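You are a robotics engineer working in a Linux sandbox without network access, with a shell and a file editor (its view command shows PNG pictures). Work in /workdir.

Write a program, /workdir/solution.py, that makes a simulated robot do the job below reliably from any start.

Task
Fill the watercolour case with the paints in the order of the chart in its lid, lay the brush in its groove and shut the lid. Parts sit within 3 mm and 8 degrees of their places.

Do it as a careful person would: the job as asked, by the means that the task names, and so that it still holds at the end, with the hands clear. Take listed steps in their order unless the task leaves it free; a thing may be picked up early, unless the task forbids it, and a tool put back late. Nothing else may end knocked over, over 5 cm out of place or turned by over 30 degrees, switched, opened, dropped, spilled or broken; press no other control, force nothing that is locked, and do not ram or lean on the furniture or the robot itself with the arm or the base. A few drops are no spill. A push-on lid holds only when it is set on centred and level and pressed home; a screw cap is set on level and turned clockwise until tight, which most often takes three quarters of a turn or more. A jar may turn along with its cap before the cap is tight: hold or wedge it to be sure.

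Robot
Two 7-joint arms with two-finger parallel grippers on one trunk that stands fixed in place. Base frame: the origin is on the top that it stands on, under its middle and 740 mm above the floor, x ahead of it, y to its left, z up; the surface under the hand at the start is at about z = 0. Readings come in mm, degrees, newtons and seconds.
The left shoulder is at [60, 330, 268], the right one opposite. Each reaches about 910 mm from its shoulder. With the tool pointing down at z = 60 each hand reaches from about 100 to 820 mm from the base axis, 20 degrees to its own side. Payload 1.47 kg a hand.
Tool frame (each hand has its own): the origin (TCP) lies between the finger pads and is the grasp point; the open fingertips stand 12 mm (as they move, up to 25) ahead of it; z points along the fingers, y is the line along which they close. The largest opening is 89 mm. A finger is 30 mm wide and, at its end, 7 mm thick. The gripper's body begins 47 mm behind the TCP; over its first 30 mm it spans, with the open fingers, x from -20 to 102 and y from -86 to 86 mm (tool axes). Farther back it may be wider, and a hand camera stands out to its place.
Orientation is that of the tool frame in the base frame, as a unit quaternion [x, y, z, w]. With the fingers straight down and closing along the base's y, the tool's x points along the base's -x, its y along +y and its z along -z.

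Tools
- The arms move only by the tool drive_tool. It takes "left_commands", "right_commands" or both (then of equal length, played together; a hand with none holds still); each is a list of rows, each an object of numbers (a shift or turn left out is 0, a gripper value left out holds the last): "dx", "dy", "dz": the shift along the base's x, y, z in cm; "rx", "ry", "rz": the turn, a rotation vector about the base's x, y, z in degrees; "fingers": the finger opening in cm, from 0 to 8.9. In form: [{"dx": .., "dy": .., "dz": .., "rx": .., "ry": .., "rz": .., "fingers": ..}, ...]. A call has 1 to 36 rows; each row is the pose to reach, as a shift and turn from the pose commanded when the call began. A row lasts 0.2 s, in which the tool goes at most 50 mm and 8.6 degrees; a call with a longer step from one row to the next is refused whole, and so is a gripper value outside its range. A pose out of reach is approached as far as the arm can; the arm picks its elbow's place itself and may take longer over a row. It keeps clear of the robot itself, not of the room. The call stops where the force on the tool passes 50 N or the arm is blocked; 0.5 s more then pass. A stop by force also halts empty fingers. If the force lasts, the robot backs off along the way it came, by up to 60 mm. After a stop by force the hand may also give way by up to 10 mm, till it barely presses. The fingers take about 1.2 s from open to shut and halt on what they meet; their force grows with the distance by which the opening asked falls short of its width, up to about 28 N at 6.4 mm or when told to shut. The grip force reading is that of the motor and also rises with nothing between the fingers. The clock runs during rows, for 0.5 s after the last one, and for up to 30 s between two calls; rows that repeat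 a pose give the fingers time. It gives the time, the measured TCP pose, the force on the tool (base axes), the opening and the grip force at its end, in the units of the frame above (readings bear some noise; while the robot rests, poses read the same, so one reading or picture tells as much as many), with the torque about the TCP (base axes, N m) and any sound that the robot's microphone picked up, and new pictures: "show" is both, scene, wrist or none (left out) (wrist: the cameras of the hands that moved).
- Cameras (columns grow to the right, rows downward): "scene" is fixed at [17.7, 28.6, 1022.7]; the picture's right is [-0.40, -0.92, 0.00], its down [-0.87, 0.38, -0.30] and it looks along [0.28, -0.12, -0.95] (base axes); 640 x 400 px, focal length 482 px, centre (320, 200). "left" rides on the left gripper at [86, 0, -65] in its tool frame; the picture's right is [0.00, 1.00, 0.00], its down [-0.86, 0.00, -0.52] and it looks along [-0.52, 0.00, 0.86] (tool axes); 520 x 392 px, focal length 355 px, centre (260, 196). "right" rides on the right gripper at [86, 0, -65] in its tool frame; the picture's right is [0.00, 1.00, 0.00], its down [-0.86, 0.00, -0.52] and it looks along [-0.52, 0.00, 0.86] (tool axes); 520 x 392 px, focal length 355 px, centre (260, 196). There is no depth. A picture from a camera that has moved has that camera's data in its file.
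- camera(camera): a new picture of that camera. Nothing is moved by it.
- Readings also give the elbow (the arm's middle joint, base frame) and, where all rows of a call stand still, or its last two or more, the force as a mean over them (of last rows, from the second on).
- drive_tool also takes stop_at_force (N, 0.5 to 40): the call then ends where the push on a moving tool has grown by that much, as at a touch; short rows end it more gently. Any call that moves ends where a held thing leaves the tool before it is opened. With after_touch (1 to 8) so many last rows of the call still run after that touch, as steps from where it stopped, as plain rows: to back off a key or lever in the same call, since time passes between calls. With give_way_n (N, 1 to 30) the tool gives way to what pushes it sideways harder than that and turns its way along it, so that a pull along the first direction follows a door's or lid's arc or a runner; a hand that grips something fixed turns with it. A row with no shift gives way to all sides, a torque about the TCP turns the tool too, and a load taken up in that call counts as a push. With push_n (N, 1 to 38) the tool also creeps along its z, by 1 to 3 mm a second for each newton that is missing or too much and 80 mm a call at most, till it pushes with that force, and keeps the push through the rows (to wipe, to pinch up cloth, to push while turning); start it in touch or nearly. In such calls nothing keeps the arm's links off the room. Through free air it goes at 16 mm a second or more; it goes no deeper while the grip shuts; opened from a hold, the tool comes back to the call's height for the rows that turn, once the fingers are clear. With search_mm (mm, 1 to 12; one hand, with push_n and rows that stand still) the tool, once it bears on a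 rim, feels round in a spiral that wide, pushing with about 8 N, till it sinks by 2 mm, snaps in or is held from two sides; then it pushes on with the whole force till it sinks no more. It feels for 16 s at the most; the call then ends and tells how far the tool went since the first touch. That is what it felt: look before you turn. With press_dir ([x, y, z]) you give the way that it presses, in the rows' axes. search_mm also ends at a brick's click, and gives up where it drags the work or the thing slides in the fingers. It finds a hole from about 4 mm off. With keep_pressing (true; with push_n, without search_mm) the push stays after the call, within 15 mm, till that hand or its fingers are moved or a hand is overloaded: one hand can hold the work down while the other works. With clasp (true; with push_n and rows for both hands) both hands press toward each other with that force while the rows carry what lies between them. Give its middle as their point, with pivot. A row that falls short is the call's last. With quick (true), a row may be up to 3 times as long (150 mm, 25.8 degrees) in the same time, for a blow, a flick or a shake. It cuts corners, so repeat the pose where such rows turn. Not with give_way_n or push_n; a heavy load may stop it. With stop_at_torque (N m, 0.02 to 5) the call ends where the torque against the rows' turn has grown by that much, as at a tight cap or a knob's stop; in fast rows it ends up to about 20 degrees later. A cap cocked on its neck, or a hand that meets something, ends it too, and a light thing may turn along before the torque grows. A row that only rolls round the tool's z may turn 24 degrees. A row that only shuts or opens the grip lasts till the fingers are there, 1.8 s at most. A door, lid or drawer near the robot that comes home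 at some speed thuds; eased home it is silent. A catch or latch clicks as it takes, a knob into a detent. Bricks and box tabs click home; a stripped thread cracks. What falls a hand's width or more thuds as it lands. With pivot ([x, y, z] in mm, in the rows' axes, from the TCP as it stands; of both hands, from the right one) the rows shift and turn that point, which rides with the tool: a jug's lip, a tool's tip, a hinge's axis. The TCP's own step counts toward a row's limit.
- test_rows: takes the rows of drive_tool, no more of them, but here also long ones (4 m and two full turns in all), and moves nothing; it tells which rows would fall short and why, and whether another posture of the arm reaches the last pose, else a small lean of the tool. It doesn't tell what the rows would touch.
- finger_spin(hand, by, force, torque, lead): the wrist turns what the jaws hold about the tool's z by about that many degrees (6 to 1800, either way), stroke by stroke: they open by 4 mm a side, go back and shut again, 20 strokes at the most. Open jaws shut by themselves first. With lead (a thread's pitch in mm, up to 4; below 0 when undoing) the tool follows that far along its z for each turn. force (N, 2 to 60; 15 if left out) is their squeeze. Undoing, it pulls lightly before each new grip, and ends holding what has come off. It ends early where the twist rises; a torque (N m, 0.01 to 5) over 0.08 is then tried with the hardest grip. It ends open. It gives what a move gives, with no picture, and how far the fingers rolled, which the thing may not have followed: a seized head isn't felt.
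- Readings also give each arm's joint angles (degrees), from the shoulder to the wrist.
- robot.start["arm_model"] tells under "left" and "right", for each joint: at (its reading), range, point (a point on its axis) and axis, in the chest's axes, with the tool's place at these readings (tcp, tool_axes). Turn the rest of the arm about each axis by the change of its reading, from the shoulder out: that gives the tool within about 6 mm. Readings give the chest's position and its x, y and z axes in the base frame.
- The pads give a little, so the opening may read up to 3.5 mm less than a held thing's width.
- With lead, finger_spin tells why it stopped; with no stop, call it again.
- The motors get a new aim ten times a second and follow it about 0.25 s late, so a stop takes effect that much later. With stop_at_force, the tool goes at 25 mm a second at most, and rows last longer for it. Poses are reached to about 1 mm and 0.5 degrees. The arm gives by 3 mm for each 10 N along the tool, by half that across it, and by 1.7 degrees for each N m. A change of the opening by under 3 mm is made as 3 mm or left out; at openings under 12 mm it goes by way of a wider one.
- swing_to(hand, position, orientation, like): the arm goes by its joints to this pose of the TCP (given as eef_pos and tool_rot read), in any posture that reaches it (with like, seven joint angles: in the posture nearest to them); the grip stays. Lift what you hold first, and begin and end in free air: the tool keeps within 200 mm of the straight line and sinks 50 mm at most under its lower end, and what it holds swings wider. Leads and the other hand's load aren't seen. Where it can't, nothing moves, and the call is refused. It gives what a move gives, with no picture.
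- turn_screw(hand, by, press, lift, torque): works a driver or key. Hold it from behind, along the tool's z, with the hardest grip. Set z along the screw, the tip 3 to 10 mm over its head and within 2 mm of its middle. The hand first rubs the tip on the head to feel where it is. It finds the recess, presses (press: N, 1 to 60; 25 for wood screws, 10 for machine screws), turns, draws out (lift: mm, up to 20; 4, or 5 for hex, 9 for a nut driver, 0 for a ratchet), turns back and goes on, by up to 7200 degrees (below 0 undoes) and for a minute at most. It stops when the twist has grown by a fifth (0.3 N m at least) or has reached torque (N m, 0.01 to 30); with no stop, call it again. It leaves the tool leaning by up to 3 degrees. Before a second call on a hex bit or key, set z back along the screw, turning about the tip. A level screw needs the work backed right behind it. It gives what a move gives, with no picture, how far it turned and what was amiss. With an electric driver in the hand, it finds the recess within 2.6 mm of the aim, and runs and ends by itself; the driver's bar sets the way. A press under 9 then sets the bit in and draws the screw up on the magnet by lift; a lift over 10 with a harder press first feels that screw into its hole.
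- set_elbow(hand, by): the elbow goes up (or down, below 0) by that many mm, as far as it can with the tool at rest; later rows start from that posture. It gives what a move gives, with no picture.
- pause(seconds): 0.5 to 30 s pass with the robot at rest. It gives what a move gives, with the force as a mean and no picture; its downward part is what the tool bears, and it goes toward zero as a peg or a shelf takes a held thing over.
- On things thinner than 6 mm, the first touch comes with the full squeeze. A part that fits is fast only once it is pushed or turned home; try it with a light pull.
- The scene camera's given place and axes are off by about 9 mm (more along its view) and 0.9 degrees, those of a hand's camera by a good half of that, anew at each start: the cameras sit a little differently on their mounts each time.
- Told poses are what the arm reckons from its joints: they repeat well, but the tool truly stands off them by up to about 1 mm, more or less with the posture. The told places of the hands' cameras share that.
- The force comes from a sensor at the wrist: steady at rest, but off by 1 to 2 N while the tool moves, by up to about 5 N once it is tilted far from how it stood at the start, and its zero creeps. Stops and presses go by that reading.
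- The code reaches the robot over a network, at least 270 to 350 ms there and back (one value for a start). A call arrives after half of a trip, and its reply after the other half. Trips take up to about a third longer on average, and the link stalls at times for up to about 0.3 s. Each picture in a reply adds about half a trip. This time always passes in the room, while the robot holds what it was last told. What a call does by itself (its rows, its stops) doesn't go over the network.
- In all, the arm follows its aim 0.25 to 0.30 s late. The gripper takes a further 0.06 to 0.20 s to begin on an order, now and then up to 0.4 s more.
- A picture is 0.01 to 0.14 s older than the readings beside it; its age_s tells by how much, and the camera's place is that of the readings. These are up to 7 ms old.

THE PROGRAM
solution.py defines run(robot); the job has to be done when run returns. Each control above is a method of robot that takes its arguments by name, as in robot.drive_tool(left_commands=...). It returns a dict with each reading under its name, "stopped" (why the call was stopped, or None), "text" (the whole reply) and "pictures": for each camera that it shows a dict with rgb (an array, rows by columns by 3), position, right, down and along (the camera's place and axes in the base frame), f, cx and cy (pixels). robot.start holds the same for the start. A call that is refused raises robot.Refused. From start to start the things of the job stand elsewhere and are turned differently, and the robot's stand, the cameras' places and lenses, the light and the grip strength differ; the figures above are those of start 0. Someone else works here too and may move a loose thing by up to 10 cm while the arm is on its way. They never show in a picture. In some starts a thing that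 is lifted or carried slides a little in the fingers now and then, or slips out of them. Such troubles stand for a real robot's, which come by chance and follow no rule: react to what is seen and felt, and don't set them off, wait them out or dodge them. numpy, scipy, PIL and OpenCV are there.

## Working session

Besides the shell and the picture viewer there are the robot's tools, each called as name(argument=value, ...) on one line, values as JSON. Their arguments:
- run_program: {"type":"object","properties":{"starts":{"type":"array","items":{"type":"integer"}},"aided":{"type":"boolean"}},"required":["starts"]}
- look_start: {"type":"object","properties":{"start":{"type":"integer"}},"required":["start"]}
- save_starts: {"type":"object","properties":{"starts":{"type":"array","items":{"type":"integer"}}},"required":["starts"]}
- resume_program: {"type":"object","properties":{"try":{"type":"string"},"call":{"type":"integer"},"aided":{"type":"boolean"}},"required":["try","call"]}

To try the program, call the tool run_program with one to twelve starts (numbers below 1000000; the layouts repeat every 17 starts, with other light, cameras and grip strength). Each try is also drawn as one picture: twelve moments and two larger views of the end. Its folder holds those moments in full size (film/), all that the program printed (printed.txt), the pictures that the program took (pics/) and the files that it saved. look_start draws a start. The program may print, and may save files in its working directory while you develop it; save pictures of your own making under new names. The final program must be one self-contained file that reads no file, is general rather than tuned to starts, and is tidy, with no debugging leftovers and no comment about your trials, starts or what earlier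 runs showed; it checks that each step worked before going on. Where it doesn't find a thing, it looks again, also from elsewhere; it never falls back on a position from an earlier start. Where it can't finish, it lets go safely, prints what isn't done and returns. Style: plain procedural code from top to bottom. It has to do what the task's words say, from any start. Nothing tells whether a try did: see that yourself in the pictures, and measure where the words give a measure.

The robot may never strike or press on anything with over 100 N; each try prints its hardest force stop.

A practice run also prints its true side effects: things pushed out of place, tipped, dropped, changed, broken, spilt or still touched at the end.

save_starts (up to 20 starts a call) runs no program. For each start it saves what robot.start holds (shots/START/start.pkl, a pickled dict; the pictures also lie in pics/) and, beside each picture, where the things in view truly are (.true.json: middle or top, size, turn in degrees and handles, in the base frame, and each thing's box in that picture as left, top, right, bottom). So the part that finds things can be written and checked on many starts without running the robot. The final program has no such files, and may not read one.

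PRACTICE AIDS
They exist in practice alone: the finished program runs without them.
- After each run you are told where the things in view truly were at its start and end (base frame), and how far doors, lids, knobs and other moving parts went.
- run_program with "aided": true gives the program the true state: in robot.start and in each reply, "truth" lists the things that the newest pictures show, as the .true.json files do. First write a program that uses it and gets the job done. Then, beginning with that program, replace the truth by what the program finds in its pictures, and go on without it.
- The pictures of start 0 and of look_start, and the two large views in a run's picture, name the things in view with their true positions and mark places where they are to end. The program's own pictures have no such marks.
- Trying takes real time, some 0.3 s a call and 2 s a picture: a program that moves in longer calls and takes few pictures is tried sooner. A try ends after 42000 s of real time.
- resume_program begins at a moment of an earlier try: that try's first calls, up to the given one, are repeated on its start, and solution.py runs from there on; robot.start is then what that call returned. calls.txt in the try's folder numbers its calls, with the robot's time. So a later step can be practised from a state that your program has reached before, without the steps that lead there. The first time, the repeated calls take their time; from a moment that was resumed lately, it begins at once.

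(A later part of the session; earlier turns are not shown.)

View /workdir/o3.png

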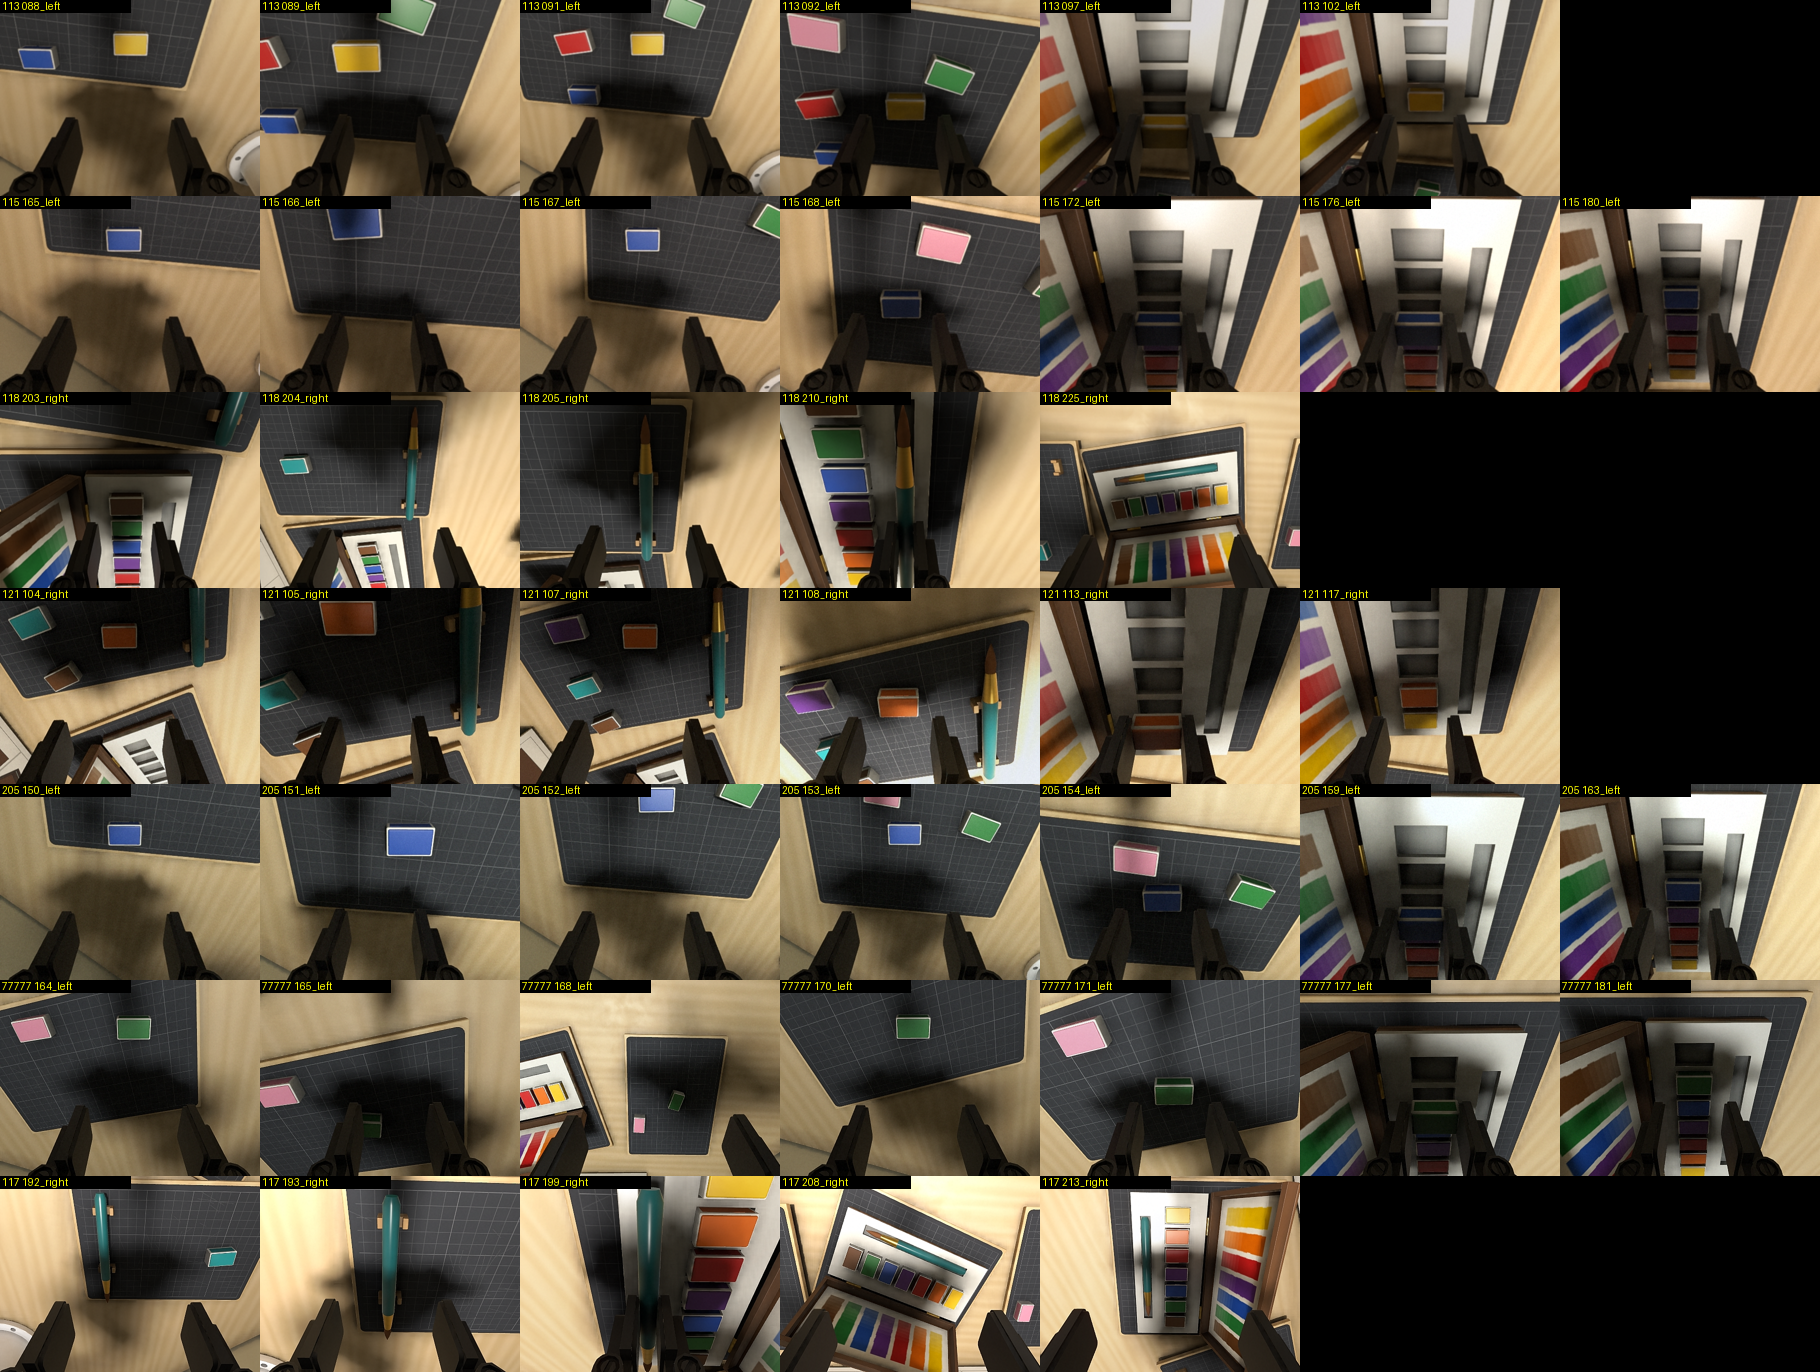

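View /workdir/o.png

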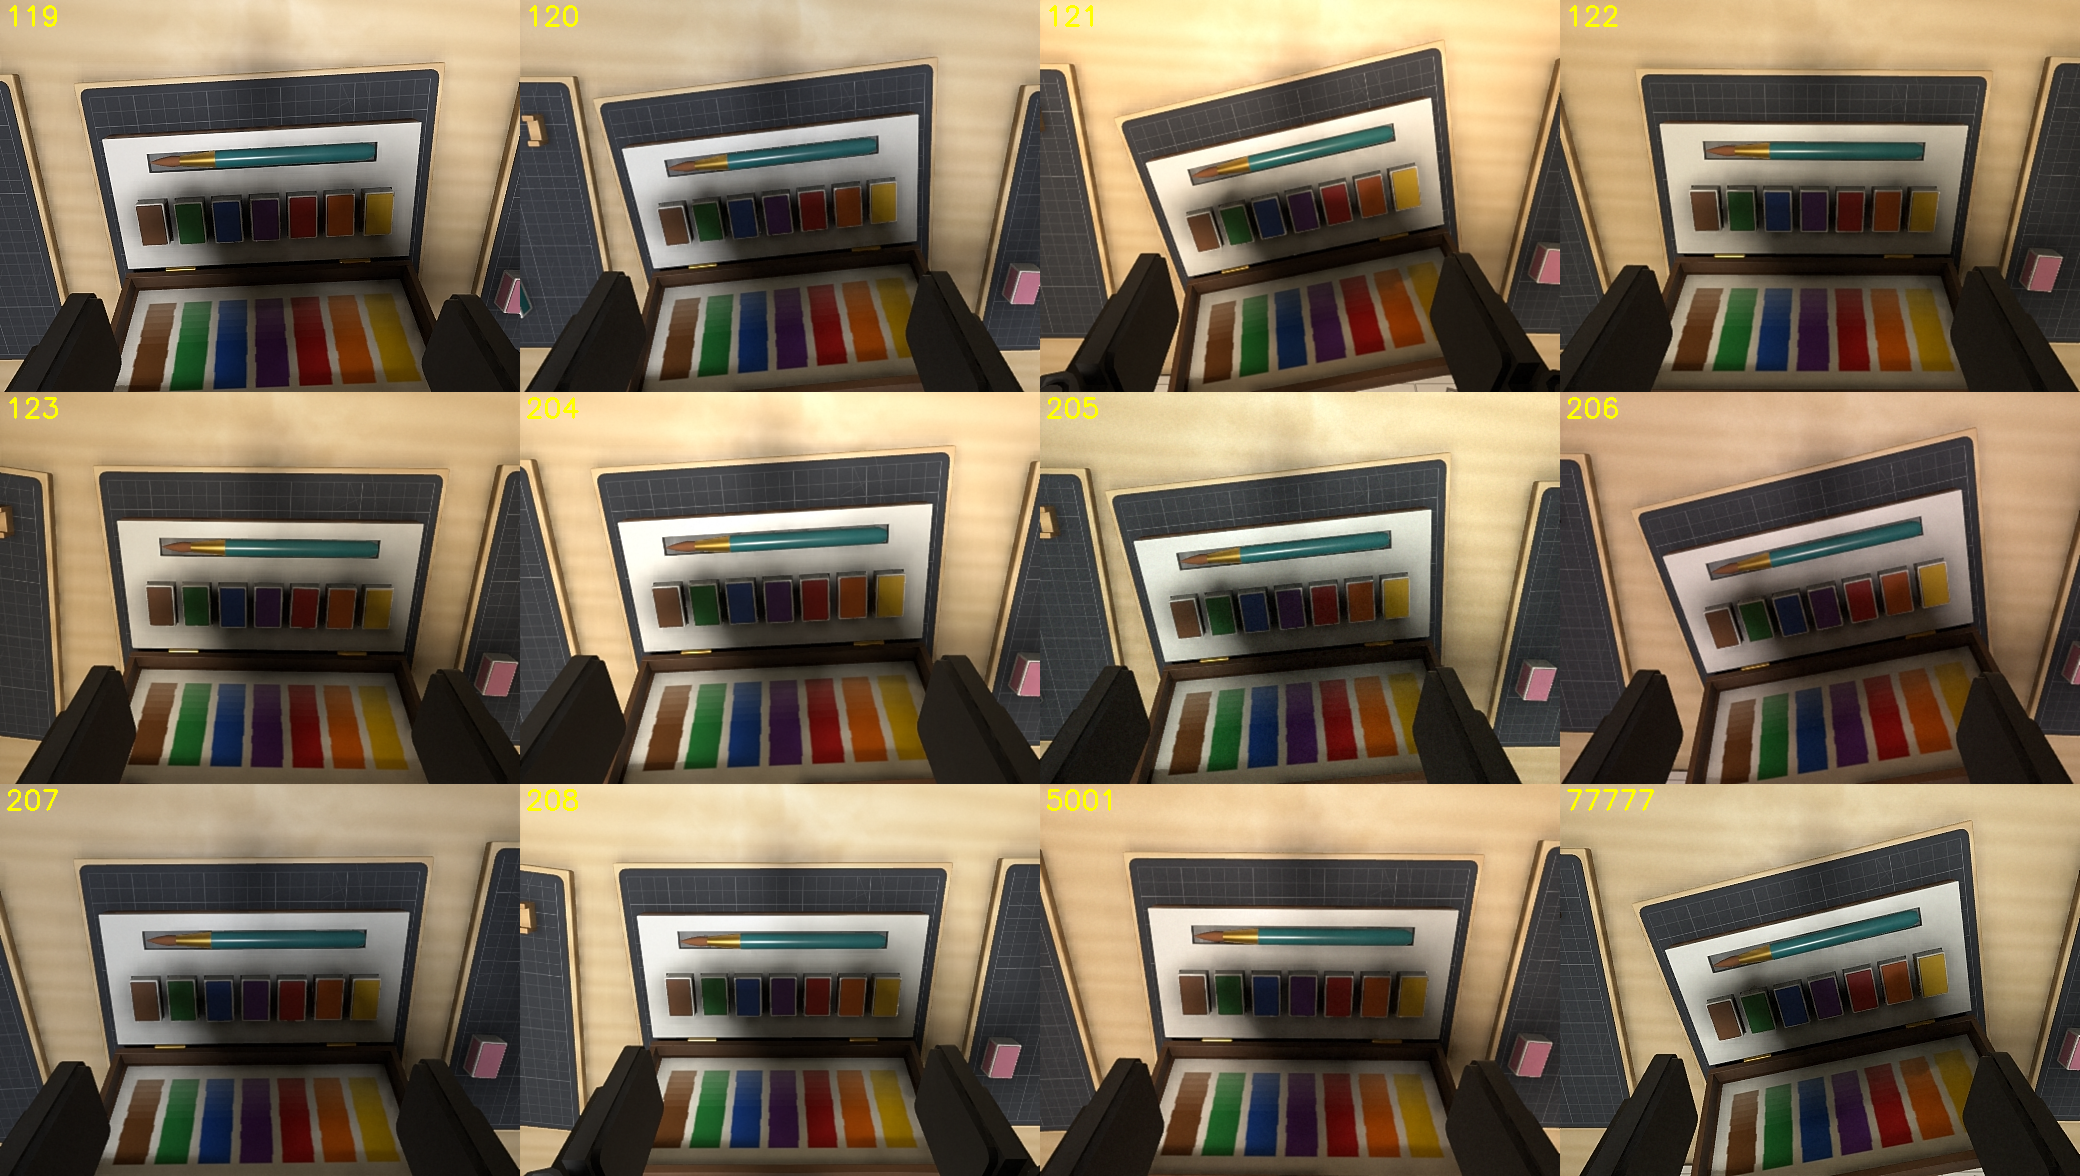

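View /workdir/runs/038_start77777/film.png

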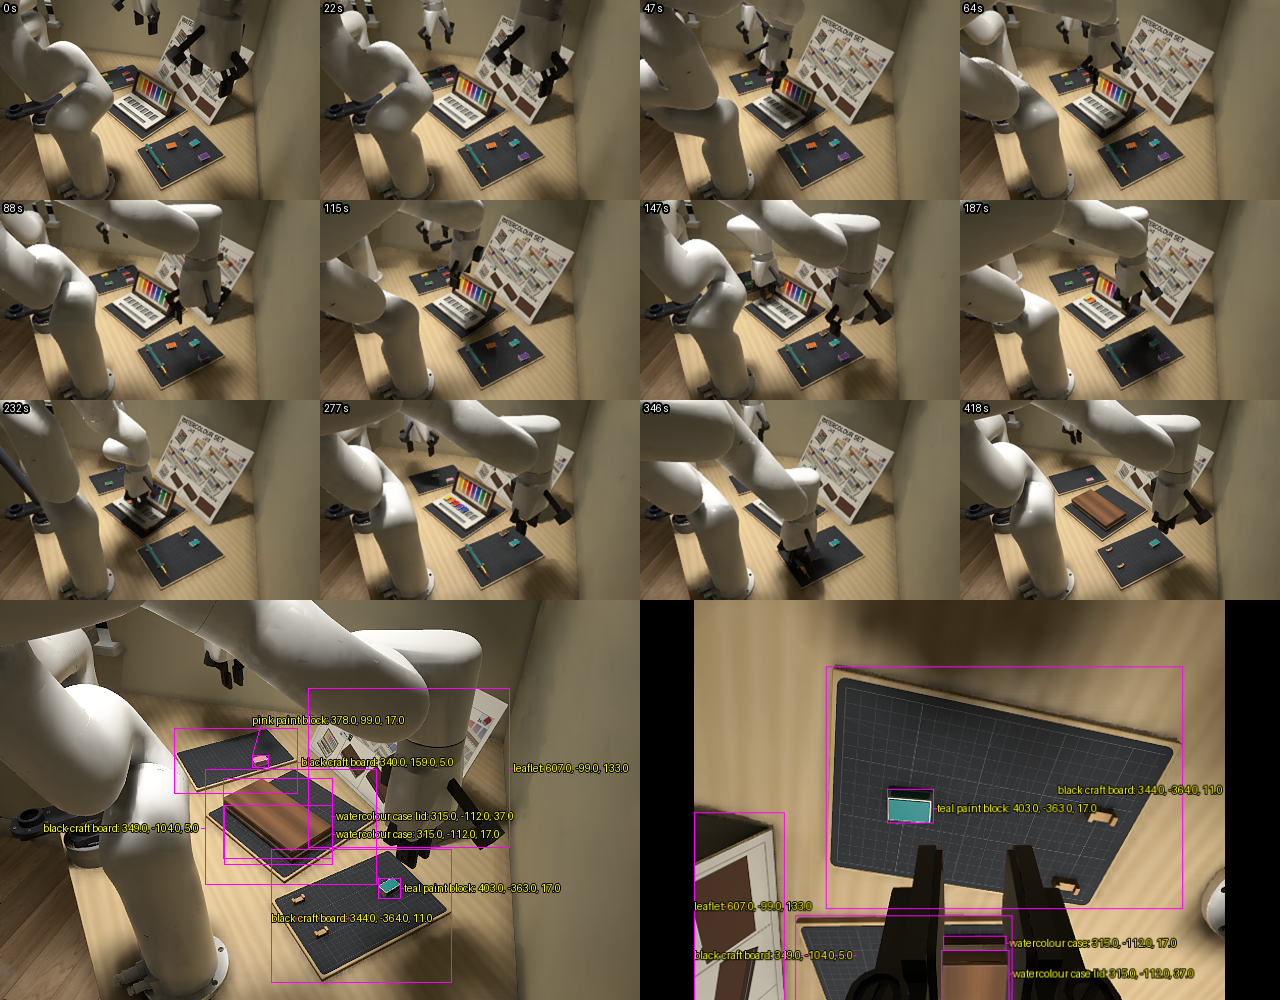

